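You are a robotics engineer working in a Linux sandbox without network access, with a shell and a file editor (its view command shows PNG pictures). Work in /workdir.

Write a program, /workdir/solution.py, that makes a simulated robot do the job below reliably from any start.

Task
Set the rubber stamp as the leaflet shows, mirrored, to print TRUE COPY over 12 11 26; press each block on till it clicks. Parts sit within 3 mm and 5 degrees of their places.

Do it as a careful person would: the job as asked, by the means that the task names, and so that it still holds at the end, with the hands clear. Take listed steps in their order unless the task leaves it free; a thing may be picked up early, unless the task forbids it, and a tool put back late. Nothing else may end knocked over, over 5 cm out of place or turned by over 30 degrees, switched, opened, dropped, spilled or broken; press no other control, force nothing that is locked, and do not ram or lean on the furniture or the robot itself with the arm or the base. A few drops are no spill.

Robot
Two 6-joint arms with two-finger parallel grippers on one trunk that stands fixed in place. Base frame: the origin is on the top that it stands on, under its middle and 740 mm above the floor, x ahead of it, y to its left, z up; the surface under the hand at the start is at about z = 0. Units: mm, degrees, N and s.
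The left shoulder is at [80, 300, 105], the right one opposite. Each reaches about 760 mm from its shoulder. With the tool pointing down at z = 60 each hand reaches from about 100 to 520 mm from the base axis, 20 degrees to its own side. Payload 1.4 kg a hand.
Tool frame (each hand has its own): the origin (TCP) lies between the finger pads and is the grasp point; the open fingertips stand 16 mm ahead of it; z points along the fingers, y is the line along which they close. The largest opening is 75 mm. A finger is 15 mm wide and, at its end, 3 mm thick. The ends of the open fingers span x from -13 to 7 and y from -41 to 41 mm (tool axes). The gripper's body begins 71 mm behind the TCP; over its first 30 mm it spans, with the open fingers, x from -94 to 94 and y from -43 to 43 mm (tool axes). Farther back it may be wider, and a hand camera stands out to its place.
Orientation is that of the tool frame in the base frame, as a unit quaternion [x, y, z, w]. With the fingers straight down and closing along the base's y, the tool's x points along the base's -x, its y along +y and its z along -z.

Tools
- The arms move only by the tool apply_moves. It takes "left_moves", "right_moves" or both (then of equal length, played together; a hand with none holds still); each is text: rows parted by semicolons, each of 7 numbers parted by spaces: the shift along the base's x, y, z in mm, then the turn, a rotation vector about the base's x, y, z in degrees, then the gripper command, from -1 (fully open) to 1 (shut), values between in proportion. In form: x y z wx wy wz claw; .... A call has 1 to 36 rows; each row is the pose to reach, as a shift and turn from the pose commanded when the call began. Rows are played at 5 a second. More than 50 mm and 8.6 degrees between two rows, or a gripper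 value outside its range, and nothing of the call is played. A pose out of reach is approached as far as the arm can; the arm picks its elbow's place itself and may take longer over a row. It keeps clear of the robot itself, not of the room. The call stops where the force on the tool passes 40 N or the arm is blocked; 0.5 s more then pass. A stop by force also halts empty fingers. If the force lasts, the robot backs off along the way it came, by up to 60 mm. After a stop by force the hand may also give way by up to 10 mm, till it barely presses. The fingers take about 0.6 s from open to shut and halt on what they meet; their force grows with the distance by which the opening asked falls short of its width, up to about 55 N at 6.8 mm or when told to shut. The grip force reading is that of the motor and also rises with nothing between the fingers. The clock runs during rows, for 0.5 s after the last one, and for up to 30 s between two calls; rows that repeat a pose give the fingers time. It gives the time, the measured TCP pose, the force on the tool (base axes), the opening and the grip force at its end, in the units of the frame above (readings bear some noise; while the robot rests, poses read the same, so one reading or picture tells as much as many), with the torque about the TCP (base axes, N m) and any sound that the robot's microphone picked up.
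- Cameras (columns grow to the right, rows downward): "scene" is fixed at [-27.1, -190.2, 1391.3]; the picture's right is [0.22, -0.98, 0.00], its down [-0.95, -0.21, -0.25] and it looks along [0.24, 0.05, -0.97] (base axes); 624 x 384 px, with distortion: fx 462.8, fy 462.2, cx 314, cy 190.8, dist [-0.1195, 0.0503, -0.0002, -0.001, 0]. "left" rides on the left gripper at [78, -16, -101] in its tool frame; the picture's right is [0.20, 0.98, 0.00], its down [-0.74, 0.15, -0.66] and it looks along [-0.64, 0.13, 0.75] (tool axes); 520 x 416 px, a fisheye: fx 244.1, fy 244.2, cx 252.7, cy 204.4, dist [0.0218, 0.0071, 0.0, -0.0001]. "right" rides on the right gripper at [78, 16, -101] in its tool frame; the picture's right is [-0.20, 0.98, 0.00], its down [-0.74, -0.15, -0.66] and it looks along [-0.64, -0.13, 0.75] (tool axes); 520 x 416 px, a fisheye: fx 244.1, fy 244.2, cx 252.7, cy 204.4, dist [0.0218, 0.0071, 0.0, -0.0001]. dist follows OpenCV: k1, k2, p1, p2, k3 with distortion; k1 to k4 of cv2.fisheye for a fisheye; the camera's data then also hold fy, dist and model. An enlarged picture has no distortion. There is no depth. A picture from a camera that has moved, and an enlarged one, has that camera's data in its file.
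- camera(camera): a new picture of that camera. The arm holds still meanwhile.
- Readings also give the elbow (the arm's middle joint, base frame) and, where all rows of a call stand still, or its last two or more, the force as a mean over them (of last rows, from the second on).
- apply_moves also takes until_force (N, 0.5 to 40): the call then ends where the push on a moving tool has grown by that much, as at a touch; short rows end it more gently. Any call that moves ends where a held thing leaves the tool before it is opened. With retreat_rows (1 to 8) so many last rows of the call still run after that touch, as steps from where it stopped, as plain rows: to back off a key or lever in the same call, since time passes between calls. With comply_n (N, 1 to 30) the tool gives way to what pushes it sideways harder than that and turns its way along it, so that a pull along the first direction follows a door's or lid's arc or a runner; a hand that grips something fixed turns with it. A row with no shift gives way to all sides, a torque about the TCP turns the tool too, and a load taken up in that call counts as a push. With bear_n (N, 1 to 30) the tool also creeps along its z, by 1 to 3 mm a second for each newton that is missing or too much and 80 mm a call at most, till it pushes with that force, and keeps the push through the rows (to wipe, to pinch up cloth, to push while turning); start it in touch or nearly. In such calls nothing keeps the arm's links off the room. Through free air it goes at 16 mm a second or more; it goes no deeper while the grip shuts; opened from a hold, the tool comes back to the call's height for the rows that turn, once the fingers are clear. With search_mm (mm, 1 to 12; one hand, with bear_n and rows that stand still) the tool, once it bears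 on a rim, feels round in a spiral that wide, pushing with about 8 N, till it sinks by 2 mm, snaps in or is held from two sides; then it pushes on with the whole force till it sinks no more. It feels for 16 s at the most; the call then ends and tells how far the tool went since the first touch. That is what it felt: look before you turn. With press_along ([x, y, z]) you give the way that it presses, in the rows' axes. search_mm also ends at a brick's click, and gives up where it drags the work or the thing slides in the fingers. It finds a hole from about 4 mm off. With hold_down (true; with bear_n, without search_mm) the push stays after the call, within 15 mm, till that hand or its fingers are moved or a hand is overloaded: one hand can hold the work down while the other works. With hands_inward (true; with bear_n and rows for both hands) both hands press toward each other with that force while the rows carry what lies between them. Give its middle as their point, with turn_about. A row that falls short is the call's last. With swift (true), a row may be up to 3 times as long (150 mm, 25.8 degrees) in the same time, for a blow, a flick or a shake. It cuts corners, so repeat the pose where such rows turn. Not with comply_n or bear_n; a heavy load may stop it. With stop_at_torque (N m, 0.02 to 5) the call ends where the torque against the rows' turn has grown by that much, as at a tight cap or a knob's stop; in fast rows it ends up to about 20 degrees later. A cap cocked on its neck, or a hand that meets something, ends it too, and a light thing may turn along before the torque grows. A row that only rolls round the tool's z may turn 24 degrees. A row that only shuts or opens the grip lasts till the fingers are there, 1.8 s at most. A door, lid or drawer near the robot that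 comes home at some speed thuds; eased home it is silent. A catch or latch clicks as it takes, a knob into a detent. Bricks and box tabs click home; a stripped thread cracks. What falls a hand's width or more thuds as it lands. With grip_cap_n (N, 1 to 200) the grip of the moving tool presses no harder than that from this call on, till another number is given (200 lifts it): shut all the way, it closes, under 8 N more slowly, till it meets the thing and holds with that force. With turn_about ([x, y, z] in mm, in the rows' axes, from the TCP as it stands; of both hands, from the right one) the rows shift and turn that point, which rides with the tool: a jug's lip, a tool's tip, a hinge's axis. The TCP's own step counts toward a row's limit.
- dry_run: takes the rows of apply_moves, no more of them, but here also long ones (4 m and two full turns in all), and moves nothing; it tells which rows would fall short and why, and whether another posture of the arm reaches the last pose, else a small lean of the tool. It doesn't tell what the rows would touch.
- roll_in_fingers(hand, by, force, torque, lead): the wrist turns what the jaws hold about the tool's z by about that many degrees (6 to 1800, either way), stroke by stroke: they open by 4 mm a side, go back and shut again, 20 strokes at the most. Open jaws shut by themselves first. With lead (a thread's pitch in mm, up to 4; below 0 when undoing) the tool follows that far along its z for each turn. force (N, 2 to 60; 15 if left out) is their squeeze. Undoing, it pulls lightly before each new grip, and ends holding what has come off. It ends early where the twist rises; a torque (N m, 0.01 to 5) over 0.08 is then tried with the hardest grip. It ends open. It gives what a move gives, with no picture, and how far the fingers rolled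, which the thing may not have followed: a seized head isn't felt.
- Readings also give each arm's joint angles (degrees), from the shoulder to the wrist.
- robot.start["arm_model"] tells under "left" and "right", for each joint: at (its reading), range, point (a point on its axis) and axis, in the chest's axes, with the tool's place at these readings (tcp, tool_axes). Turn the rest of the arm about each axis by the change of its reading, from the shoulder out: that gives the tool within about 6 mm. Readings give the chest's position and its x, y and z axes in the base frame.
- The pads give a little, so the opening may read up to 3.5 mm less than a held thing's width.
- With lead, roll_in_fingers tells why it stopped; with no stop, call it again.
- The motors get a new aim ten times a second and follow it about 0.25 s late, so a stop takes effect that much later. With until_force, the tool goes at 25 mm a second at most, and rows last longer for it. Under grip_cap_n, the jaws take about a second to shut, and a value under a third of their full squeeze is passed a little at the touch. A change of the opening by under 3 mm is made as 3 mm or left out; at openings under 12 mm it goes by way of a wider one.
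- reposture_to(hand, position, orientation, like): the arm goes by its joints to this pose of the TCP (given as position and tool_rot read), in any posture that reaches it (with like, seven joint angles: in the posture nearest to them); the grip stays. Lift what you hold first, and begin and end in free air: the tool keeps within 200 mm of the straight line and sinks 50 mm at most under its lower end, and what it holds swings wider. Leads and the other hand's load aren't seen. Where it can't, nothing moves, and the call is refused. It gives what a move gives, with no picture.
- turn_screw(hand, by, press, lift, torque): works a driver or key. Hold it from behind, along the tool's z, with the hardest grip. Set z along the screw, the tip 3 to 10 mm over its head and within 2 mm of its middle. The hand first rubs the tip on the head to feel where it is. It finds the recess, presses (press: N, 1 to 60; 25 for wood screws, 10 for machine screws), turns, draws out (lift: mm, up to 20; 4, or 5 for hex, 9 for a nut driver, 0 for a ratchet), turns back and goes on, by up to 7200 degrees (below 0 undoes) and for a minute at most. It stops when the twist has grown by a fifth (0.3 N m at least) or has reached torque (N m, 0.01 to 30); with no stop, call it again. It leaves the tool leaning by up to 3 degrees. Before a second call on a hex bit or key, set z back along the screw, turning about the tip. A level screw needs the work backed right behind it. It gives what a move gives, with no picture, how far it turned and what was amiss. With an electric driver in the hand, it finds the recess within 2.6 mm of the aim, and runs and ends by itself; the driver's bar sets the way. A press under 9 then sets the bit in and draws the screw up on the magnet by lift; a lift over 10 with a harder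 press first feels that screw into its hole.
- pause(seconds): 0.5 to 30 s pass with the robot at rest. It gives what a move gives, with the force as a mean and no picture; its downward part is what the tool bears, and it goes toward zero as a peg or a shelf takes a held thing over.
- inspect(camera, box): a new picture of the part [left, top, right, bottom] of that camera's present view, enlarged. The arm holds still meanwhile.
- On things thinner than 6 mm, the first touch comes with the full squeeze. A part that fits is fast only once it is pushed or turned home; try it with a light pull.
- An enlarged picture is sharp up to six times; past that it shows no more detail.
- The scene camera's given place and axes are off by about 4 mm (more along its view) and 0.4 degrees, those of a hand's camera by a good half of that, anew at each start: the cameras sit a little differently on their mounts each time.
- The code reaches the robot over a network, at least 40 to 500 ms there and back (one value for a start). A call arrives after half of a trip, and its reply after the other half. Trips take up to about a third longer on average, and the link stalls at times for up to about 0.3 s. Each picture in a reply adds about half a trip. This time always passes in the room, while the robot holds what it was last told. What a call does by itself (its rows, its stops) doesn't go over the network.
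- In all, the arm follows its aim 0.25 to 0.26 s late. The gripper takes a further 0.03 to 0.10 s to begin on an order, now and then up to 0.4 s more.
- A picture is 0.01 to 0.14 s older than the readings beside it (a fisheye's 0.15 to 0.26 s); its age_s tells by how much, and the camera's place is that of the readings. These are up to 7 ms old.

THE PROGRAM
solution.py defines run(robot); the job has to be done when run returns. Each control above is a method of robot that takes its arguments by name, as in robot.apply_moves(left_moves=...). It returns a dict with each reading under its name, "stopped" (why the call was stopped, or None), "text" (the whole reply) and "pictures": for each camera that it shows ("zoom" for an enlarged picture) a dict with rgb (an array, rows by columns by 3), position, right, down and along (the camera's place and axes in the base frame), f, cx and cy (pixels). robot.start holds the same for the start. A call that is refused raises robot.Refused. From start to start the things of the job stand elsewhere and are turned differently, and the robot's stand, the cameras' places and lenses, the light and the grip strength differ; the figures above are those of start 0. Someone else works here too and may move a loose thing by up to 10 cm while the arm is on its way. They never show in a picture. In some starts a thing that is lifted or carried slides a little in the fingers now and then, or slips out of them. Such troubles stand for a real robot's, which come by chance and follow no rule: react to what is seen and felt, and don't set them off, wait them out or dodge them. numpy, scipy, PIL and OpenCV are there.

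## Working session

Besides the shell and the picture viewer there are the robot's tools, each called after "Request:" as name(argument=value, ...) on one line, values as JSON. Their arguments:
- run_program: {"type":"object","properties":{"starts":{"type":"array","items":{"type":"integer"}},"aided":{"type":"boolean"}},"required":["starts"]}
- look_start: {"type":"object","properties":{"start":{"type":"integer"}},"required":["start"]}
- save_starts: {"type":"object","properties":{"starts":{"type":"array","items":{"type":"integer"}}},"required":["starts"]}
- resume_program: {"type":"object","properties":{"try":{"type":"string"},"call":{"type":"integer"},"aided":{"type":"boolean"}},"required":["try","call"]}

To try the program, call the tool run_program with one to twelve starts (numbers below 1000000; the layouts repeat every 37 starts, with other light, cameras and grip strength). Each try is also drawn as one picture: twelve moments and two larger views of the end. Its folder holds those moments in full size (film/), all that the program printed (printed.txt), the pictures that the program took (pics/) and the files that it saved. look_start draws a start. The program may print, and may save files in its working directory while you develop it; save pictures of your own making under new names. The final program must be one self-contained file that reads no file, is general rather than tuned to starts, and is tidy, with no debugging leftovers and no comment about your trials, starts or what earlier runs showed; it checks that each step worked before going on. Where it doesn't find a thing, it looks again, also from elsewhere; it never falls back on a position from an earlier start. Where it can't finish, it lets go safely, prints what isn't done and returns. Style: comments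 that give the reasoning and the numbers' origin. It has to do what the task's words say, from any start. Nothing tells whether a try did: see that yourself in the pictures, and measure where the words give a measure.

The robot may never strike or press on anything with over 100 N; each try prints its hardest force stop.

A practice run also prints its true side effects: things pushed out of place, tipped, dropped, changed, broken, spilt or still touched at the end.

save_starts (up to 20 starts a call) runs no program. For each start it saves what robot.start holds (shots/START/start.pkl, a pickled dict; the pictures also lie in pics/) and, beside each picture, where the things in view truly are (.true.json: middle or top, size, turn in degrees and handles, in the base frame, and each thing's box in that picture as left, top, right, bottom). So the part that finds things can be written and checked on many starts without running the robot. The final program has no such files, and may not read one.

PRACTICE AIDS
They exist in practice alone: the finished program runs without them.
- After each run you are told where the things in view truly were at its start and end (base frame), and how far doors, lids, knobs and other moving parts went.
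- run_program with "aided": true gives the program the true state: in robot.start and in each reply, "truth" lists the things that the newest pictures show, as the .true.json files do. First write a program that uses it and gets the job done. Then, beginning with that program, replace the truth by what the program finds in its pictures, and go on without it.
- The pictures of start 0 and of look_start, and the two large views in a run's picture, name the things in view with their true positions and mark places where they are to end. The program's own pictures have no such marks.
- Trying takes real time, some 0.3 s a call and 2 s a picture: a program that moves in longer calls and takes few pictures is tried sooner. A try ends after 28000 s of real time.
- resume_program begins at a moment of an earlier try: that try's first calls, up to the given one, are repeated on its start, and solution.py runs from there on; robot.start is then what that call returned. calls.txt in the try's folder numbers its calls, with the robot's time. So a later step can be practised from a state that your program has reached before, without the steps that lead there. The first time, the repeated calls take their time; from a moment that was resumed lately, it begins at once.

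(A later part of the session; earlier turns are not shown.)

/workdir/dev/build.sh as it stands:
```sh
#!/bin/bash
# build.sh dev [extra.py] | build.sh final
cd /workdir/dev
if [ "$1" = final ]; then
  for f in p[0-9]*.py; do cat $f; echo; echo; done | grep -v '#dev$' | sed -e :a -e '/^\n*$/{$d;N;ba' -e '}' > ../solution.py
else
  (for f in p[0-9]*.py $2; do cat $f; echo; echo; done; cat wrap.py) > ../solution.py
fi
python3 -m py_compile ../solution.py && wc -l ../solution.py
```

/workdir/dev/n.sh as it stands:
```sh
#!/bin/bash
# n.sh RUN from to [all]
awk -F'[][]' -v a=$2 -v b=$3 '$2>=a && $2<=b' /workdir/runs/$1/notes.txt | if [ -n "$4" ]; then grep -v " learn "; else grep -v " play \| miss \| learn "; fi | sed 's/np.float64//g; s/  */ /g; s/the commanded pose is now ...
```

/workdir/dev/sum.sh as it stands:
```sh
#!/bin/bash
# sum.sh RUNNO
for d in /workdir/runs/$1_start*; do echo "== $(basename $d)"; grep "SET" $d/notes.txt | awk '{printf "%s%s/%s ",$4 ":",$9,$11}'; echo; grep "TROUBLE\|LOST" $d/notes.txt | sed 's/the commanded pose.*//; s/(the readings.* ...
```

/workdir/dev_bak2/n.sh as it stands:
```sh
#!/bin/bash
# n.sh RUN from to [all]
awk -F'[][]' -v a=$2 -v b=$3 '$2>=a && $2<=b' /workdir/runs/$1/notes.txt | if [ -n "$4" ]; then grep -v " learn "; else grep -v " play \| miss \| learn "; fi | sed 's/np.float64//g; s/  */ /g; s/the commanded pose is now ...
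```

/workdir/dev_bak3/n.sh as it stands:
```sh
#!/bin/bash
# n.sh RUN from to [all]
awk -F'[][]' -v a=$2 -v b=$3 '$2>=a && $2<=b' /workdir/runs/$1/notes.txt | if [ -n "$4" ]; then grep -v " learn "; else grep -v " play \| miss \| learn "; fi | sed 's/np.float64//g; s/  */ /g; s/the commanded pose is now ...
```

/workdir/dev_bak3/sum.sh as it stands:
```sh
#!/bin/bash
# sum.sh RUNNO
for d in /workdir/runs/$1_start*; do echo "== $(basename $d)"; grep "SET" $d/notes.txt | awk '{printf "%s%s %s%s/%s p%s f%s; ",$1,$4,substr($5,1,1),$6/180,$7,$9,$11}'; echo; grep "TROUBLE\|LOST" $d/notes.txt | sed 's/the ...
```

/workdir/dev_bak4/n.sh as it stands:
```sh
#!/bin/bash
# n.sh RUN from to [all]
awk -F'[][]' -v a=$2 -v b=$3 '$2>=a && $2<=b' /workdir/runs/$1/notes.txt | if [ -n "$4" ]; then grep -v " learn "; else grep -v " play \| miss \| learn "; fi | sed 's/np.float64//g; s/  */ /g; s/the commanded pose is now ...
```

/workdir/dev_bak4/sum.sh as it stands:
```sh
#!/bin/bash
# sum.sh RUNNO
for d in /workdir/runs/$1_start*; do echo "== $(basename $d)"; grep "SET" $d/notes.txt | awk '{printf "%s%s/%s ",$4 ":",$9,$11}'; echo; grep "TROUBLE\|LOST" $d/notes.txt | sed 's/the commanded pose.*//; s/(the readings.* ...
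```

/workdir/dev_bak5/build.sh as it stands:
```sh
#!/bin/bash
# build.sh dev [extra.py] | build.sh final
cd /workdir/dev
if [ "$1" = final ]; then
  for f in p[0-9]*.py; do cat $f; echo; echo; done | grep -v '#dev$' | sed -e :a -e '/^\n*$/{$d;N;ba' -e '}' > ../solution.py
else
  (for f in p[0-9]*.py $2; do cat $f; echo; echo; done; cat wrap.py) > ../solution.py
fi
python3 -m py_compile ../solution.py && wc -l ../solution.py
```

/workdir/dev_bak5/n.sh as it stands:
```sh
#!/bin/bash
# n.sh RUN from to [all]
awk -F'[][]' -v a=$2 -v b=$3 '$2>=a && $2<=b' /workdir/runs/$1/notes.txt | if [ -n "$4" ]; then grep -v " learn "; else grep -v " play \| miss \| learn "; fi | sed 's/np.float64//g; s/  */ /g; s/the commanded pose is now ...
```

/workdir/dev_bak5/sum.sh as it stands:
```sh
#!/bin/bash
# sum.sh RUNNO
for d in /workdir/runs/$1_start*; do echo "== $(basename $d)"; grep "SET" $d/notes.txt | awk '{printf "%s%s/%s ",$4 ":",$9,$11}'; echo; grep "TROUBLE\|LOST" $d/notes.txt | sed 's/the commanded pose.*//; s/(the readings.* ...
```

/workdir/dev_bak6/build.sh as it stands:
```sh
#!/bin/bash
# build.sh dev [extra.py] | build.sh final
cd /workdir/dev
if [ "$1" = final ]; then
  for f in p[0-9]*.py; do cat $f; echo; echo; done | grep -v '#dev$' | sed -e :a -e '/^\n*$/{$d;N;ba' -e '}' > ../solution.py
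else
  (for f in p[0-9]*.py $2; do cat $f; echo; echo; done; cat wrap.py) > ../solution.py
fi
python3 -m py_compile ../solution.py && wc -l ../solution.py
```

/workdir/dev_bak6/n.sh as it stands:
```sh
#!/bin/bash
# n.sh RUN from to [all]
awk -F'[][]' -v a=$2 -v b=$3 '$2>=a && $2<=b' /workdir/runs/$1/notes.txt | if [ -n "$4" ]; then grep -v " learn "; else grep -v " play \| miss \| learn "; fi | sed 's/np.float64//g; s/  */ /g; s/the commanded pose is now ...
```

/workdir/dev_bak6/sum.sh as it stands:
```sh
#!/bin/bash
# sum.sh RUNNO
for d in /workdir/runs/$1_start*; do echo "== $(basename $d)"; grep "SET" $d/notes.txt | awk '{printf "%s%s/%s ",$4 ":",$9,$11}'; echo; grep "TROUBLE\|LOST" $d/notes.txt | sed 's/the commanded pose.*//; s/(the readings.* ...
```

Request:
run_program(starts=[137,148,149,150,151,152,153,154,155,156,157,158])

```text
start 137: the program ran to its end; ended at 1719 s after 760 calls; force stops 0; side effects: none; picture: runs/035_start137/film.png
truly, at the start (base frame, mm): letter t block middle [84.0, -110.0, 7.0], turned 82.0 degrees; letter r block middle [126.0, 32.0, 7.0], turned 108.0 degrees; letter u block middle [132.0, 103.0, 7.0], turned -25.0 degrees; letter e block middle [329.0, -383.0, 7.0], turned -38.0 degrees; letter c block middle [402.0, -224.0, 7.0], turned -143.0 degrees; letter o block middle [99.0, -33.0, 7.0], turned 123.0 degrees; letter p block middle [315.0, -127.0, 7.0], turned -61.0 degrees; letter y block middle [33.0, 87.0, 7.0], turned 1.0 degrees; figure one block middle [141.0, -301.0, 7.0], turned 138.0 degrees; figure two block middle [334.0, 110.0, 7.0], turned 105.0 degrees; figure one block middle [396.0, -302.0, 7.0], turned 18.0 degrees; figure one block middle [64.0, -173.0, 7.0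], turned 171.0 degrees; figure two block middle [328.0, -30.0, 7.0], turned -31.0 degrees; figure six block middle [243.0, 78.0, 7.0], turned 72.0 degrees; stamp mount middle [225.0, -105.0, 51.0], turned -86.0 degrees; leaflet middle [552.0, -44.0, 133.0], turned -91.0 degrees
truly, at the end (base frame, mm): letter t block middle [249.0, -165.0, 91.0], turned -86.0 degrees; letter r block middle [248.0, -149.0, 91.0], turned -87.0 degrees; letter u block middle [247.0, -133.0, 91.0], turned -86.0 degrees; letter e block middle [246.0, -117.0, 91.0], turned -86.0 degrees; letter c block middle [244.0, -92.0, 91.0], turned -86.0 degrees; letter o block middle [243.0, -76.0, 91.0], turned -86.0 degrees; letter p block middle [242.0, -60.0, 91.0], turned -85.0 degrees; letter y block middle [241.0, -44.0, 91.0], turned -86.0 degrees; figure one block middle [208.0, -157.0, 91.0], turned -86.0 degrees; figure two block middle [207.0, -141.0, 91.0], turned -86.0 degrees; figure one block middle [205.0, -115.0, 91.0], turned -86.0 degrees; figure one block middle [204.0, -99.0, 91.0], turned -86.0 degrees; figure two block middle [203.0, -74.0, 91.0], turned -86.0 degrees; figure six block middle [202.0, -58.0, 91.0], turned -86.0 degrees; stamp mount middle [225.0, -106.0, 51.0], turned -86.0 degrees; leaflet middle [555.0, -43.0, 133.0], turned -91.0 degrees
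The stamp is set: all 14 blocks have clicked home and read right.
calls 758 real s 2334 cpu 74

start 148: the program ran to its end; ended at 1346 s after 723 calls; force stops 0; side effects: none; picture: runs/035_start148/film.png
truly, at the start (base frame, mm): letter t block middle [208.0, -40.0, 7.0], turned 112.0 degrees; letter r block middle [172.0, -115.0, 7.0], turned 178.0 degrees; letter u block middle [95.0, 25.0, 7.0], turned -85.0 degrees; letter e block middle [322.0, -429.0, 7.0], turned -53.0 degrees; letter c block middle [452.0, 74.0, 7.0], turned 176.0 degrees; letter o block middle [400.0, 30.0, 7.0], turned -119.0 degrees; letter p block middle [420.0, -42.0, 7.0], turned -179.0 degrees; letter y block middle [351.0, -199.0, 7.0], turned -111.0 degrees; figure one block middle [215.0, -364.0, 7.0], turned 7.0 degrees; figure two block middle [278.0, 139.0, 7.0], turned -166.0 degrees; figure one block middle [154.0, -238.0, 7.0], turned 32.0 degrees; figure one block middle [496.0, -113.0, 7.0], turned 75.0 degrees; figure two block middle [325.0, 125.0, 7.0], turned -55.0 degrees; figure six block middle [297.0, 207.0, 7.0], turned -173.0 degrees; stamp mount middle [314.0, -49.0, 51.0], turned -81.0 degrees; leaflet middle [640.0, -40.0, 133.0], turned -87.0 degrees
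truly, at the end (base frame, mm): letter t block middle [343.0, -106.0, 91.0], turned -80.0 degrees; letter r block middle [341.0, -90.0, 91.0], turned -81.0 degrees; letter u block middle [338.0, -74.0, 91.0], turned -80.0 degrees; letter e block middle [335.0, -59.0, 91.0], turned -80.0 degrees; letter c block middle [331.0, -33.0, 91.0], turned -80.0 degrees; letter o block middle [329.0, -18.0, 91.0], turned -81.0 degrees; letter p block middle [326.0, -2.0, 91.0], turned -81.0 degrees; letter y block middle [323.0, 14.0, 91.0], turned -80.0 degrees; figure one block middle [302.0, -101.0, 91.0], turned -80.0 degrees; figure two block middle [288.0, -19.0, 91.0], turned -81.0 degrees; figure one block middle [295.0, -60.0, 91.0], turned -80.0 degrees; figure one block middle [293.0, -45.0, 91.0], turned -80.0 degrees; figure two block middle [299.0, -86.0, 91.0], turned -81.0 degrees; figure six block middle [286.0, -4.0, 91.0], turned -81.0 degrees; stamp mount middle [314.0, -49.0, 51.0], turned -81.0 degrees
The stamp is set: all 14 blocks have clicked home and read right.
calls 723 real s 1855 cpu 64

start 149: the program ran to its end; ended at 1614 s after 779 calls; force stops 0; side effects: none; picture: runs/035_start149/film.png
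truly, at the start (base frame, mm): letter t block middle [433.0, -390.0, 7.0], turned 158.0 degrees; letter r block middle [373.0, -221.0, 7.0], turned 40.0 degrees; letter u block middle [140.0, 121.0, 7.0], turned -9.0 degrees; letter e block middle [163.0, -78.0, 7.0], turned 124.0 degrees; letter c block middle [191.0, -446.0, 7.0], turned 54.0 degrees; letter o block middle [225.0, 44.0, 7.0], turned -42.0 degrees; letter p block middle [266.0, -316.0, 7.0], turned 101.0 degrees; letter y block middle [323.0, 92.0, 7.0], turned 45.0 degrees; figure one block middle [440.0, -22.0, 7.0], turned -138.0 degrees; figure two block middle [208.0, -127.0, 7.0], turned 171.0 degrees; figure one block middle [421.0, -110.0, 7.0], turned -99.0 degrees; figure one block middle [288.0, -412.0, 7.0], turned 56.0 degrees; figure two block middle [313.0, -269.0, 7.0], turned -105.0 degrees; figure six block middle [380.0, -124.0, 7.0], turned -151.0 degrees; leaflet middle [593.0, -257.0, 133.0], turned -90.0 degrees; stamp mount middle [296.0, -129.0, 51.0], turned -95.0 degrees
truly, at the end (base frame, mm): letter t block middle [310.0, -192.0, 91.0], turned -96.0 degrees; letter r block middle [311.0, -176.0, 91.0], turned -95.0 degrees; letter u block middle [313.0, -160.0, 91.0], turned -95.0 degrees; letter e block middle [314.0, -144.0, 91.0], turned -95.0 degrees; letter c block middle [317.0, -118.0, 91.0], turned -95.0 degrees; letter o block middle [318.0, -102.0, 91.0], turned -95.0 degrees; letter p block middle [320.0, -86.0, 91.0], turned -95.0 degrees; letter y block middle [321.0, -70.0, 91.0], turned -95.0 degrees; figure one block middle [277.0, -119.0, 91.0], turned -95.0 degrees; figure two block middle [273.0, -161.0, 91.0], turned -95.0 degrees; figure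 one block middle [275.0, -135.0, 91.0], turned -95.0 degrees; figure one block middle [271.0, -177.0, 91.0], turned -95.0 degrees; figure two block middle [279.0, -94.0, 91.0], turned -95.0 degrees; figure six block middle [280.0, -78.0, 91.0], turned -95.0 degrees; stamp mount middle [296.0, -129.0, 51.0], turned -95.0 degrees; leaflet middle [593.0, -257.0, 133.0], turned -90.0 degrees
The stamp is set: all 14 blocks have clicked home and read right.
calls 779 real s 2216 cpu 63

start 150: the program ran to its end; ended at 1282 s after 729 calls; force stops 0; side effects: none; picture: runs/035_start150/film.png
truly, at the start (base frame, mm): letter t block middle [182.0, -84.0, 7.0], turned 123.0 degrees; letter r block middle [375.0, 62.0, 7.0], turned 147.0 degrees; letter u block middle [248.0, 266.0, 7.0], turned -135.0 degrees; letter e block middle [424.0, 32.0, 7.0], turned -179.0 degrees; letter c block middle [461.0, -198.0, 7.0], turned 177.0 degrees; letter o block middle [268.0, 102.0, 7.0], turned 164.0 degrees; letter p block middle [368.0, -158.0, 7.0], turned -47.0 degrees; letter y block middle [384.0, -34.0, 7.0], turned -50.0 degrees; figure one block middle [391.0, -230.0, 7.0], turned 127.0 degrees; figure two block middle [282.0, -244.0, 7.0], turned 45.0 degrees; figure one block middle [134.0, -44.0, 7.0], turned -135.0 degrees; figure one block middle [184.0, -255.0, 7.0], turned -14.0 degrees; figure two block middle [179.0, -167.0, 7.0], turned -68.0 degrees; figure six block middle [302.0, 230.0, 7.0], turned -45.0 degrees; stamp mount middle [272.0, -40.0, 51.0], turned -82.0 degrees; leaflet middle [579.0, 35.0, 133.0], turned -75.0 degrees
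truly, at the end (base frame, mm): letter t block middle [300.0, -97.0, 91.0], turned -81.0 degrees; letter r block middle [298.0, -81.0, 91.0], turned -81.0 degrees; letter u block middle [296.0, -65.0, 91.0], turned -82.0 degrees; letter e block middle [293.0, -50.0, 91.0], turned -82.0 degrees; letter c block middle [289.0, -24.0, 91.0], turned -81.0 degrees; letter o block middle [287.0, -9.0, 91.0], turned -82.0 degrees; letter p block middle [285.0, 7.0, 91.0], turned -81.0 degrees; letter y block middle [282.0, 23.0, 91.0], turned -81.0 degrees; figure one block middle [253.0, -51.0, 91.0], turned -82.0 degrees; figure two block middle [257.0, -76.0, 91.0], turned -81.0 degrees; figure one block middle [251.0, -35.0, 91.0], turned -81.0 degrees; figure one block middle [259.0, -92.0, 91.0], turned -80.0 degrees; figure two block middle [247.0, -10.0, 91.0], turned -81.0 degrees; figure six block middle [244.0, 6.0, 91.0], turned -82.0 degrees; stamp mount middle [272.0, -40.0, 51.0], turned -82.0 degrees
The stamp is set: all 14 blocks have clicked home and read right.
calls 729 real s 1788 cpu 53

start 151: the program ran to its end; ended at 1251 s after 706 calls; force stops 0; side effects: none; picture: runs/035_start151/film.png
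truly, at the start (base frame, mm): letter t block middle [197.0, -175.0, 7.0], turned -149.0 degrees; letter r block middle [433.0, 195.0, 7.0], turned -36.0 degrees; letter u block middle [386.0, 416.0, 7.0], turned -30.0 degrees; letter e block middle [442.0, -168.0, 7.0], turned -163.0 degrees; letter c block middle [413.0, 115.0, 7.0], turned -41.0 degrees; letter o block middle [177.0, 377.0, 7.0], turned 127.0 degrees; letter p block middle [437.0, 64.0, 7.0], turned -154.0 degrees; letter y block middle [480.0, 480.0, 7.0], turned 150.0 degrees; figure one block middle [240.0, 281.0, 7.0], turned 135.0 degrees; figure two block middle [175.0, 151.0, 7.0], turned -22.0 degrees; figure one block middle [348.0, 328.0, 7.0], turned 49.0 degrees; figure one block middle [342.0, -228.0, 7.0], turned 131.0 degrees; figure two block middle [219.0, 110.0, 7.0], turned 83.0 degrees; figure six block middle [326.0, 481.0, 7.0], turned -128.0 degrees; stamp mount middle [326.0, 134.0, 51.0], turned -97.0 degrees; leaflet middle [619.0, 104.0, 133.0], turned -104.0 degrees
truly, at the end (base frame, mm): letter t block middle [338.0, 72.0, 91.0], turned -97.0 degrees; letter r block middle [340.0, 88.0, 91.0], turned -97.0 degrees; letter u block middle [342.0, 103.0, 91.0], turned -97.0 degrees; letter e block middle [344.0, 119.0, 91.0], turned -97.0 degrees; letter c block middle [347.0, 145.0, 91.0], turned -97.0 degrees; letter o block middle [348.0, 161.0, 91.0], turned -97.0 degrees; letter p block middle [350.0, 177.0, 91.0], turned -97.0 degrees; letter y block middle [352.0, 192.0, 91.0], turned -97.0 degrees; figure one block middle [304.0, 129.0, 91.0], turned -97.0 degrees; figure two block middle [309.0, 170.0, 91.0], turned -97.0 degrees; figure one block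 middle [306.0, 145.0, 91.0], turned -97.0 degrees; figure one block middle [299.0, 88.0, 91.0], turned -97.0 degrees; figure two block middle [301.0, 103.0, 91.0], turned -97.0 degrees; figure six block middle [311.0, 186.0, 91.0], turned -97.0 degrees; stamp mount middle [325.0, 134.0, 51.0], turned -97.0 degrees
The stamp is set: all 14 blocks have clicked home and read right.
calls 706 real s 1779 cpu 52

start 152: the program ran to its end; ended at 1277 s after 754 calls; force stops 0; side effects: none; picture: runs/035_start152/film.png
truly, at the start (base frame, mm): letter t block middle [362.0, -242.0, 7.0], turned 63.0 degrees; letter r block middle [392.0, 159.0, 7.0], turned 139.0 degrees; letter u block middle [320.0, -198.0, 7.0], turned -8.0 degrees; letter e block middle [382.0, 81.0, 7.0], turned -100.0 degrees; letter c block middle [250.0, -125.0, 7.0], turned 159.0 degrees; letter o block middle [76.0, 109.0, 7.0], turned 19.0 degrees; letter p block middle [118.0, -176.0, 7.0], turned 127.0 degrees; letter y block middle [300.0, -124.0, 7.0], turned 148.0 degrees; figure one block middle [177.0, -54.0, 7.0], turned 179.0 degrees; figure two block middle [76.0, -54.0, 7.0], turned 99.0 degrees; figure one block middle [256.0, -204.0, 7.0], turned -118.0 degrees; figure one block middle [374.0, -38.0, 7.0], turned -148.0 degrees; figure two block middle [128.0, 107.0, 7.0], turned 43.0 degrees; figure six block middle [238.0, 204.0, 7.0], turned 66.0 degrees; stamp mount middle [247.0, 24.0, 51.0], turned -89.0 degrees; leaflet middle [554.0, 17.0, 133.0], turned -99.0 degrees
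truly, at the end (base frame, mm): letter t block middle [268.0, -36.0, 91.0], turned -88.0 degrees; letter r block middle [268.0, -20.0, 91.0], turned -89.0 degrees; letter u block middle [267.0, -4.0, 91.0], turned -88.0 degrees; letter e block middle [267.0, 12.0, 91.0], turned -89.0 degrees; letter c block middle [267.0, 37.0, 91.0], turned -88.0 degrees; letter o block middle [266.0, 53.0, 91.0], turned -89.0 degrees; letter p block middle [266.0, 69.0, 91.0], turned -88.0 degrees; letter y block middle [266.0, 85.0, 91.0], turned -89.0 degrees; figure one block middle [227.0, 32.0, 91.0], turned -89.0 degrees; figure two block middle [227.0, -10.0, 91.0], turned -88.0 degrees; figure one block middle [228.0, -26.0, 91.0], turned -88.0 degrees; figure one block middle [227.0, 16.0, 91.0], turned -89.0 degrees; figure two block middle [226.0, 57.0, 91.0], turned -89.0 degrees; figure six block middle [226.0, 73.0, 91.0], turned -90.0 degrees; stamp mount middle [247.0, 24.0, 51.0], turned -89.0 degrees
The stamp is set: all 14 blocks have clicked home and read right.
calls 754 real s 1819 cpu 53

start 153: the program ran to its end; ended at 1625 s after 786 calls; force stops 0; side effects: none; picture: runs/035_start153/film.png
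truly, at the start (base frame, mm): letter t block middle [378.0, -201.0, 7.0], turned -124.0 degrees; letter r block middle [433.0, 35.0, 7.0], turned 170.0 degrees; letter u block middle [242.0, 91.0, 7.0], turned -96.0 degrees; letter e block middle [555.0, 27.0, 7.0], turned -44.0 degrees; letter c block middle [410.0, -136.0, 7.0], turned 86.0 degrees; letter o block middle [557.0, -217.0, 7.0], turned -112.0 degrees; letter p block middle [450.0, 98.0, 7.0], turned 133.0 degrees; letter y block middle [373.0, 61.0, 7.0], turned 172.0 degrees; figure one block middle [628.0, -218.0, 7.0], turned 18.0 degrees; figure two block middle [284.0, -42.0, 7.0], turned 87.0 degrees; figure one block middle [571.0, 82.0, 7.0], turned -179.0 degrees; figure one block middle [497.0, 62.0, 7.0], turned 120.0 degrees; figure two block middle [311.0, -159.0, 7.0], turned -74.0 degrees; figure six block middle [369.0, -86.0, 7.0], turned -55.0 degrees; stamp mount middle [515.0, -71.0, 51.0], turned -10.0 degrees; leaflet middle [643.0, 223.0, 133.0], turned -3.0 degrees
truly, at the end (base frame, mm): letter t block middle [577.0, -62.0, 91.0], turned -11.0 degrees; letter r block middle [562.0, -59.0, 91.0], turned -10.0 degrees; letter u block middle [546.0, -56.0, 91.0], turned -10.0 degrees; letter e block middle [530.0, -54.0, 91.0], turned -10.0 degrees; letter c block middle [505.0, -49.0, 91.0], turned -10.0 degrees; letter o block middle [489.0, -47.0, 91.0], turned -10.0 degrees; letter p block middle [473.0, -44.0, 91.0], turned -10.0 degrees; letter y block middle [458.0, -41.0, 91.0], turned -10.0 degrees; figure one block middle [560.0, -99.0, 91.0], turned -10.0 degrees; figure two block middle [478.0, -85.0, 91.0], turned -10.0 degrees; figure one block middle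 [519.0, -92.0, 91.0], turned -10.0 degrees; figure one block middle [503.0, -90.0, 91.0], turned -10.0 degrees; figure two block middle [544.0, -97.0, 91.0], turned -10.0 degrees; figure six block middle [462.0, -83.0, 91.0], turned -10.0 degrees; stamp mount middle [514.0, -71.0, 51.0], turned -10.0 degrees
The stamp is set: all 14 blocks have clicked home and read right.
calls 786 real s 2428 cpu 52

start 154: the program ran to its end; ended at 1539 s after 784 calls; force stops 0; side effects: none; picture: runs/035_start154/film.png
truly, at the start (base frame, mm): letter r block middle [151.0, -116.0, 7.0], turned 51.0 degrees; letter u block middle [400.0, 77.0, 7.0], turned -13.0 degrees; letter e block middle [337.0, -100.0, 7.0], turned -90.0 degrees; letter c block middle [181.0, -230.0, 7.0], turned -111.0 degrees; letter o block middle [389.0, -3.0, 7.0], turned -79.0 degrees; letter p block middle [127.0, 60.0, 7.0], turned -105.0 degrees; letter y block middle [286.0, 232.0, 7.0], turned 47.0 degrees; figure one block middle [256.0, -353.0, 7.0], turned -38.0 degrees; figure two block middle [147.0, 178.0, 7.0], turned -88.0 degrees; figure one block middle [385.0, -178.0, 7.0], turned 6.0 degrees; figure one block middle [415.0, -259.0, 7.0], turned -131.0 degrees; figure two block middle [384.0, 128.0, 7.0], turned -152.0 degrees; figure six block middle [221.0, 237.0, 7.0], turned -175.0 degrees; leaflet middle [589.0, -168.0, 133.0], turned -98.0 degrees; stamp mount middle [285.0, -29.0, 51.0], turned -99.0 degrees
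truly, at the end (base frame, mm): letter t block middle [295.0, -92.0, 91.0], turned -98.0 degrees; letter r block middle [297.0, -76.0, 91.0], turned -98.0 degrees; letter u block middle [300.0, -61.0, 91.0], turned -99.0 degrees; letter e block middle [302.0, -45.0, 91.0], turned -98.0 degrees; letter c block middle [306.0, -19.0, 91.0], turned -98.0 degrees; letter o block middle [309.0, -4.0, 91.0], turned -98.0 degrees; letter p block middle [311.0, 12.0, 91.0], turned -98.0 degrees; letter y block middle [313.0, 28.0, 91.0], turned -99.0 degrees; figure one block middle [257.0, -75.0, 91.0], turned -98.0 degrees; figure two block middle [270.0, 7.0, 91.0], turned -99.0 degrees; figure one block middle [266.0, -18.0, 91.0], turned -98.0 degrees; figure one block middle [263.0, -34.0, 91.0], turned -99.0 degrees; figure two block middle [260.0, -59.0, 91.0], turned -99.0 degrees; figure six block middle [272.0, 23.0, 91.0], turned -99.0 degrees; stamp mount middle [284.0, -29.0, 51.0], turned -99.0 degrees; leaflet middle [589.0, -168.0, 133.0], turned -98.0 degrees
The stamp is set: all 14 blocks have clicked home and read right.
calls 784 real s 2161 cpu 57

start 155: the program ran to its end; ended at 1385 s after 728 calls; force stops 1, the hardest at 52 N; side effects: none; picture: runs/035_start155/film.png
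truly, at the start (base frame, mm): letter t block middle [225.0, -347.0, 7.0], turned 26.0 degrees; letter r block middle [438.0, 87.0, 7.0], turned -31.0 degrees; letter u block middle [373.0, 99.0, 7.0], turned 123.0 degrees; letter e block middle [459.0, -17.0, 7.0], turned 169.0 degrees; letter c block middle [473.0, -132.0, 7.0], turned -40.0 degrees; letter o block middle [449.0, 263.0, 7.0], turned 115.0 degrees; letter p block middle [249.0, -109.0, 7.0], turned 58.0 degrees; letter y block middle [206.0, 187.0, 7.0], turned 106.0 degrees; figure one block middle [204.0, -166.0, 7.0], turned -24.0 degrees; figure two block middle [282.0, 194.0, 7.0], turned -18.0 degrees; figure one block middle [310.0, -202.0, 7.0], turned -121.0 degrees; figure one block middle [216.0, -405.0, 7.0], turned -141.0 degrees; figure two block middle [377.0, 56.0, 7.0], turned 64.0 degrees; figure six block middle [416.0, 21.0, 7.0], turned -25.0 degrees; stamp mount middle [293.0, -11.0, 51.0], turned -78.0 degrees; leaflet middle [599.0, 30.0, 133.0], turned -82.0 degrees
truly, at the end (base frame, mm): letter t block middle [324.0, -66.0, 91.0], turned -77.0 degrees; letter r block middle [321.0, -50.0, 91.0], turned -77.0 degrees; letter u block middle [318.0, -35.0, 91.0], turned -78.0 degrees; letter e block middle [314.0, -19.0, 91.0], turned -77.0 degrees; letter c block middle [309.0, 6.0, 91.0], turned -77.0 degrees; letter o block middle [306.0, 21.0, 91.0], turned -78.0 degrees; letter p block middle [302.0, 37.0, 91.0], turned -78.0 degrees; letter y block middle [299.0, 53.0, 91.0], turned -78.0 degrees; figure one block middle [271.0, -7.0, 91.0], turned -77.0 degrees; figure two block middle [280.0, -48.0, 91.0], turned -78.0 degrees; figure one block middle [274.0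, -23.0, 91.0], turned -78.0 degrees; figure one block middle [283.0, -64.0, 91.0], turned -77.0 degrees; figure two block middle [265.0, 18.0, 91.0], turned -79.0 degrees; figure six block middle [262.0, 33.0, 91.0], turned -78.0 degrees; stamp mount middle [292.0, -11.0, 51.0], turned -78.0 degrees
The stamp is set: all 14 blocks have clicked home and read right.
calls 728 real s 2049 cpu 75

start 156: the program ran to its end; ended at 1557 s after 790 calls; force stops 0; side effects: none; picture: runs/035_start156/film.png
truly, at the start (base frame, mm): letter t block middle [204.0, -34.0, 7.0], turned -158.0 degrees; letter r block middle [178.0, 200.0, 7.0], turned 77.0 degrees; letter u block middle [364.0, 306.0, 7.0], turned 51.0 degrees; letter e block middle [178.0, -215.0, 7.0], turned 177.0 degrees; letter c block middle [455.0, 49.0, 7.0], turned -115.0 degrees; letter o block middle [140.0, 122.0, 7.0], turned -158.0 degrees; letter p block middle [396.0, 45.0, 7.0], turned 78.0 degrees; letter y block middle [412.0, 286.0, 7.0], turned 87.0 degrees; figure one block middle [217.0, 6.0, 7.0], turned -57.0 degrees; figure two block middle [490.0, 207.0, 7.0], turned -179.0 degrees; figure one block middle [365.0, -84.0, 7.0], turned -7.0 degrees; figure one block middle [491.0, -193.0, 7.0], turned 5.0 degrees; figure two block middle [350.0, 428.0, 7.0], turned 58.0 degrees; figure six block middle [445.0, 350.0, 7.0], turned 150.0 degrees; stamp mount middle [323.0, 92.0, 51.0], turned -97.0 degrees; leaflet middle [632.0, 45.0, 133.0], turned -103.0 degrees
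truly, at the end (base frame, mm): letter t block middle [335.0, 28.0, 91.0], turned -97.0 degrees; letter r block middle [337.0, 44.0, 91.0], turned -97.0 degrees; letter u block middle [339.0, 60.0, 91.0], turned -97.0 degrees; letter e block middle [341.0, 76.0, 91.0], turned -97.0 degrees; letter c block middle [344.0, 101.0, 91.0], turned -98.0 degrees; letter o block middle [346.0, 117.0, 91.0], turned -97.0 degrees; letter p block middle [348.0, 133.0, 91.0], turned -98.0 degrees; letter y block middle [351.0, 149.0, 91.0], turned -97.0 degrees; figure one block middle [304.0, 102.0, 91.0], turned -98.0 degrees; figure two block middle [299.0, 61.0, 91.0], turned -98.0 degrees; figure one block middle [302.0, 86.0, 91.0], turned -98.0 degrees; figure one block middle [297.0, 45.0, 91.0], turned -97.0 degrees; figure two block middle [307.0, 127.0, 91.0], turned -98.0 degrees; figure six block middle [309.0, 143.0, 91.0], turned -98.0 degrees; stamp mount middle [323.0, 91.0, 51.0], turned -97.0 degrees
The stamp is set: all 14 blocks have clicked home and read right.
calls 790 real s 2223 cpu 55

start 157: the program ran to its end; ended at 1660 s after 939 calls; force stops 0; side effects: none; picture: runs/035_start157/film.png
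truly, at the start (base frame, mm): letter t block middle [370.0, -247.0, 7.0], turned 48.0 degrees; letter r block middle [414.0, 81.0, 7.0], turned 88.0 degrees; letter u block middle [325.0, 55.0, 7.0], turned -102.0 degrees; letter e block middle [257.0, 31.0, 7.0], turned 146.0 degrees; letter c block middle [499.0, -200.0, 7.0], turned -119.0 degrees; letter o block middle [149.0, 14.0, 7.0], turned 138.0 degrees; letter p block middle [313.0, -280.0, 7.0], turned 128.0 degrees; letter y block middle [168.0, -224.0, 7.0], turned -12.0 degrees; figure one block middle [489.0, -89.0, 7.0], turned -152.0 degrees; figure two block middle [272.0, 199.0, 7.0], turned 11.0 degrees; figure one block middle [399.0, -292.0, 7.0], turned 73.0 degrees; figure one block middle [335.0, -327.0, 7.0], turned 153.0 degrees; figure two block middle [392.0, -84.0, 7.0], turned 16.0 degrees; figure six block middle [223.0, -245.0, 7.0], turned 52.0 degrees; stamp mount middle [296.0, -143.0, 51.0], turned -77.0 degrees; leaflet middle [613.0, -18.0, 133.0], turned -78.0 degrees
truly, at the end (base frame, mm): letter t block middle [329.0, -198.0, 91.0], turned -76.0 degrees; letter r block middle [325.0, -182.0, 91.0], turned -77.0 degrees; letter u block middle [321.0, -167.0, 91.0], turned -77.0 degrees; letter e block middle [318.0, -151.0, 91.0], turned -77.0 degrees; letter c block middle [312.0, -126.0, 91.0], turned -76.0 degrees; letter o block middle [308.0, -110.0, 91.0], turned -77.0 degrees; letter p block middle [305.0, -95.0, 91.0], turned -77.0 degrees; letter y block middle [301.0, -79.0, 91.0], turned -77.0 degrees; figure one block middle [274.0, -140.0, 91.0], turned -77.0 degrees; figure two block middle [268.0, -115.0, 91.0], turned -77.0 degrees; figure one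 block middle [278.0, -155.0, 91.0], turned -77.0 degrees; figure one block middle [287.0, -196.0, 91.0], turned -76.0 degrees; figure two block middle [283.0, -180.0, 91.0], turned -76.0 degrees; figure six block middle [265.0, -99.0, 91.0], turned -76.0 degrees; stamp mount middle [295.0, -143.0, 51.0], turned -77.0 degrees
The stamp is set: all 14 blocks have clicked home and read right.
calls 939 real s 2367 cpu 75

start 158: the program ran to its end; ended at 1518 s after 870 calls; force stops 0; side effects: none; picture: runs/035_start158/film.png
truly, at the start (base frame, mm): letter t block middle [373.0, -14.0, 7.0], turned -98.0 degrees; letter r block middle [217.0, -127.0, 7.0], turned -77.0 degrees; letter u block middle [211.0, 321.0, 7.0], turned -64.0 degrees; letter e block middle [147.0, -114.0, 7.0], turned 96.0 degrees; letter c block middle [150.0, 177.0, 7.0], turned 84.0 degrees; letter o block middle [479.0, 232.0, 7.0], turned 138.0 degrees; letter p block middle [123.0, 37.0, 7.0], turned -67.0 degrees; letter y block middle [321.0, 228.0, 7.0], turned 7.0 degrees; figure one block middle [-18.0, -231.0, 7.0], turned 63.0 degrees; figure two block middle [329.0, -59.0, 7.0], turned 85.0 degrees; figure one block middle [132.0, -158.0, 7.0], turned -11.0 degrees; figure one block middle [228.0, 189.0, 7.0], turned -98.0 degrees; figure two block middle [500.0, 165.0, 7.0], turned 125.0 degrees; figure six block middle [155.0, 79.0, 7.0], turned 108.0 degrees; leaflet middle [517.0, -114.0, 133.0], turned -110.0 degrees; stamp mount middle [247.0, 39.0, 51.0], turned -105.0 degrees
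truly, at the end (base frame, mm): letter t block middle [251.0, -24.0, 91.0], turned -105.0 degrees; letter r block middle [255.0, -9.0, 91.0], turned -104.0 degrees; letter u block middle [259.0, 7.0, 91.0], turned -105.0 degrees; letter e block middle [263.0, 22.0, 91.0], turned -105.0 degrees; letter c block middle [270.0, 47.0, 91.0], turned -105.0 degrees; letter o block middle [274.0, 62.0, 91.0], turned -106.0 degrees; letter p block middle [278.0, 78.0, 91.0], turned -105.0 degrees; letter y block middle [282.0, 93.0, 91.0], turned -105.0 degrees; figure one block middle [230.0, 52.0, 91.0], turned -105.0 degrees; figure two block middle [219.0, 12.0, 91.0], turned -105.0 degrees; figure one block middle [215.0, -3.0, 91.0], turned -104.0 degrees; figure one block middle [226.0, 37.0, 91.0], turned -105.0 degrees; figure two block middle [236.0, 77.0, 91.0], turned -105.0 degrees; figure six block middle [240.0, 93.0, 91.0], turned -105.0 degrees; stamp mount middle [247.0, 40.0, 51.0], turned -105.0 degrees; leaflet middle [517.0, -114.0, 133.0], turned -110.0 degrees
The stamp is set: all 14 blocks have clicked home and read right.
calls 870 real s 2232 cpu 60
```

```bash
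cd /workdir/dev; bash sum.sh 035 | grep -v "^[A-Z]:" | cut -c1-150 | grep -v "how a block lies"; grep -h PULL /workdir/runs/035_*/notes.txt | cut -c1-40; grep -n "passed its" /workdir/runs/035_start155/notes.txt | cut -c1-40
```

```text
== 035_start137
  2x the right arm fell short of its aim  @ 176 609
  2x the fingers did not get down round a block  @ 267 507
  2x the block sits badly in the fingers  @ 520 540
== 035_start148
  1x a block has been moved  @ 108
  1x the mount is not plain to see  @ 268
  1x the fingers did not get down round a block  @ 585
== 035_start149
  2x the block sits badly in the fingers  @ 548 676
== 035_start150
  1x the right arm stopped in row 20 (right hand): the held thing left the tool;  @ 163
  1x LOST [ 241.78 -197.45   54.3  @ 164
  2x the block sits badly in the fingers  @ 364 505
== 035_start151
== 035_start152
  1x the fingers did not get down round a block  @ 176
== 035_start153
  1x the left arm stopped in row 4 (left hand): the arm was blocked;  @ 378
== 035_start154
  2x the block sits badly in the fingers  @ 402 655
== 035_start155
  1x a block has been moved  @ 71
  1x the right arm stopped in row 2 (right hand): the force on the tool passed its limit at 52 N  @ 105
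  5x a block is not plain to see  @ 279 286 288 290 292
== 035_start156
  1x a block has been moved  @ 74
  1x the right arm stopped in row 20 (right hand): the held thing left the tool;  @ 287
  1x LOST [178.98 116.08  74.55 @ 288
  1x the left arm stopped in row 5 (left hand): the held thing left the tool;  @ 507
  1x LOST [279.62 213.05 133.57 @ 509
== 035_start157
  1x a block has been moved  @ 115
  1x the right arm stopped in row 5 (right hand): the held thing left the tool;  @ 240
  1x LOST [ 180.52 -199.07   95.77 @ 241
  7x the block sits badly in the fingers  @ 416 471 514 536 631 653
== 035_start158
  1x the fingers did not get down round a block  @ 92
  1x the left arm stopped in row 6 (left hand): the held thing left the tool;  @ 610
  1x LOST [ 249.02 -192.99  113.47 @ 612
  1x the left arm stopped in row 13 (left hand): the held thing left the tool;  @ 810
  1x LOST [330.23 156.94 114.2  @ 812
[523] PULL 1.3 6.9 0.72 0.69 [-0.38 -0.0
[153] PULL 1.6 5.3 0.88 0.85 [ 0.94 -0.2
[260] PULL 0.8 4.6 0.99 0.98 [-0.6  -0.1
[660] PULL 0.6 6.8 0.74 0.74 [ 0.14 -0.0
[450] PULL 0.8 5.3 0.9 0.82 [ 1.   -0.72
[697] PULL 0.8 7.3 0.73 0.76 [-0.96  0.9
[673] PULL 0.2 4.8 0.75 0.78 [ 0.17 -0.5
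[688] PULL -0.2 4.4 0.76 0.74 [-0.18 -0.
[701] PULL 0.1 5.0 0.75 0.76 [ 0.31 -0.5
[716] PULL -0.1 4.4 0.76 0.78 [-0.46 -0.
[772] PULL 0.2 4.8 0.72 0.75 [ 0.24 -0.1
[787] PULL 0.4 5.1 0.75 0.77 [-0.01 -0.4
233:[105]    play right 2 {} lead [0. 0.
234:[105] TROUBLE the right arm stopped 
```

```bash
cd /workdir/dev; bash n.sh 035_start155 100 107 a | cut -c1-150; echo; bash n.sh 035_start157 400 800 | grep "off \|SET\|badly" | cut -c1-120 | head -24
```

```text
[100] play right 2 {} lead [ 0. -0.11 0.01 -0.47 0.26 0. ] F [-0.9 0. 0. ] w 17.2 
[100] settle 2 0.6 [-0.59 -0.12]
[101] play right 2 {} lead [ 0.01 -0.04 -0. 0.35 -0.21 0. ] F [ 0.1 -0.3 -0.1] w 17.2 
[101] settle 3 0.5 [0.54 0.07]
[102] play right 3 {} lead [ 0.02 1.51 -0.02 0.11 -0.01 0. ] F [-0.7 0. 3.7] w 17.2 
[102] peck [-1. 0.5] [-1.03 -0.18 11.22] [-0.95 0.12 3.94] [-0.7 0. 3.7]
[103] play right 3 {} lead [-0.11 3.32 2.44 -0.02 -0.43 -0.05] F [-1.3 0. 11.3] w 17.2 
[103] bear 14 [-1.3 0. 11.3] [-0.91 0.09 -0.64]
[104] play right 2 {} lead [-0.05 4.48 3.42 -0.08 -0.56 -0.08] F [-0.7 -1.4 15.5] w 17.2 
[104] bear 19 [-0.7 -1.4 15.5] [-1.3 0.26 -1.15]
[105] HEARD snap
[105] play right 2 {} lead [0. 0. 0. 0. 0. 0.] F [ 0.5 0.3 -1.3] w 17.2 stopped in row 2 (right hand): the force on the tool passed its limit at 52 N 
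[105] TROUBLE the right arm stopped in row 2 (right hand): the force on the tool passed its limit at 52 N (the readings are from after the stop);  
[106] play right 3 {'grip_cap_n': 35.0} lead [0. 0. 0. 0. 0. 0.] F [ 0.4 0.7 -1. ] w 17.2 
[107] play right 3 {'grip_cap_n': 35.0} lead [ 0.04 0. 0.02 -0.09 0.08 0. ] F [0.6 0.6 0.9] w 35.1 

[416] off [-7. 0.82 38.61 0.45 -1.36 -0.57] tip [-2.87 0.36 -1.12] reach 9.9
[416] TROUBLE the block sits badly in the fingers 
[453] off [-6.59 -0.8 38.72 -0.23 -1.5 -0.24] tip [-4.13 -0.21 1.11] reach 7.3
[463] SET 1 R right 0 20 pecks 1 force 19
[471] off [-5.97 -1.42 34.69 -0.14 -2.14 -0.22] tip [-1.52 0.24 -2.13] reach 9.0
[471] TROUBLE the block sits badly in the fingers 
[491] off [-6.12 0.67 36.07 0.57 -1.43 -0.17] tip [-3.03 0.23 -0.14] reach 9.2
[506] SET 2 U right 0 20 pecks 2 force 19
[514] off [-9.88 -2.07 35.65 -0.27 -1.79 -0.07] tip [ 1.05 0.13 -3.36] reach 9.5
[514] TROUBLE the block sits badly in the fingers 
[536] off [-8.1 0.2 34.41 -0.29 -1.65 0.32] tip [-2.7 -0.04 -1.22] reach 10.6
[536] TROUBLE the block sits badly in the fingers 
[560] off [-6.9 -0.02 34.63 0.1 -6.13 -0.54] tip [0.43 0.27 2.55] reach 8.2
[599] SET 3 E right 0 0 pecks 7 force 19
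[608] off [-1.37 -0.81 34.88 -0.22 -0.43 -0.41] tip [0.62 0.36 1.83] reach 7.9
[622] SET 4 C right 0 0 pecks 2 force 14
[631] off [-8.25 -1.31 38.21 -0.07 -4.51 0.19] tip [ 0.97 0.1 -0.2 ] reach 9.5
[631] TROUBLE the block sits badly in the fingers 
[653] off [-6.02 -2.13 32.51 -1.04 1.26 0.33] tip [-3.03 0.01 -3.34] reach 10.7
[653] TROUBLE the block sits badly in the fingers 
[677] off [-5.86 -1.65 36.77 -0.24 -1.12 -0.59] tip [-1.66 0.18 -0.53] reach 8.2
[685] SET 5 O right 0 10 pecks 1 force 14
[693] off [-7.25 -0.72 36.93 0.33 -0.56 -0.07] tip [-0.3 -0.01 1.71] reach 8.5
[708] SET 6 P right 0 10 pecks 2 force 19
```

```bash
cd /workdir/dev; ./build.sh final; python3 /tmp/lint.py; awk 'length>120' ../solution.py; sed -n 1,32p ../solution.py; grep -n -i "note(\|#dev\|_LOG\|self.info\|trial\|earlier\|open(\|pickle\|start [0-9]" ../solution.py; cmp ../solution.py ../final_v2.py && echo same
```

```text
2384 ../solution.py
unused global _
"""Sets the rubber stamp: TRUE COPY over 12 11 26, mirrored, in the leaflet's order.

The 14 type blocks lie on their sides. Each is gripped with the hand leaning one way and put down
with the hand leaning the other way, which stands it up. Its glyph is read from above, and when its
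turn has come it is gripped again, steered over its stud by the hand camera, and pressed till it
clicks. The arms' readings are several mm and degrees off, so the studs also serve to calibrate them.

Units: mm, degrees, N. Poses are 4 x 4 matrices in the base frame unless a comment says otherwise.
"""
import itertools
import math

import cv2
import numpy as np
from scipy.optimize import least_squares
from scipy.spatial.transform import Rotation

# ------------------------------------------------------------------------------------------------
# Poses
# ------------------------------------------------------------------------------------------------

UP = np.array([0.0, 0.0, 1.0])
DOWN = np.diag([-1.0, 1.0, -1.0])       # the tool's axes with the fingers straight down


def rot(vector):
    return Rotation.from_rotvec(np.array(vector, float), degrees=True).as_matrix()


def rotvec(R):
    return Rotation.from_matrix(R).as_rotvec(degrees=True)

same
```

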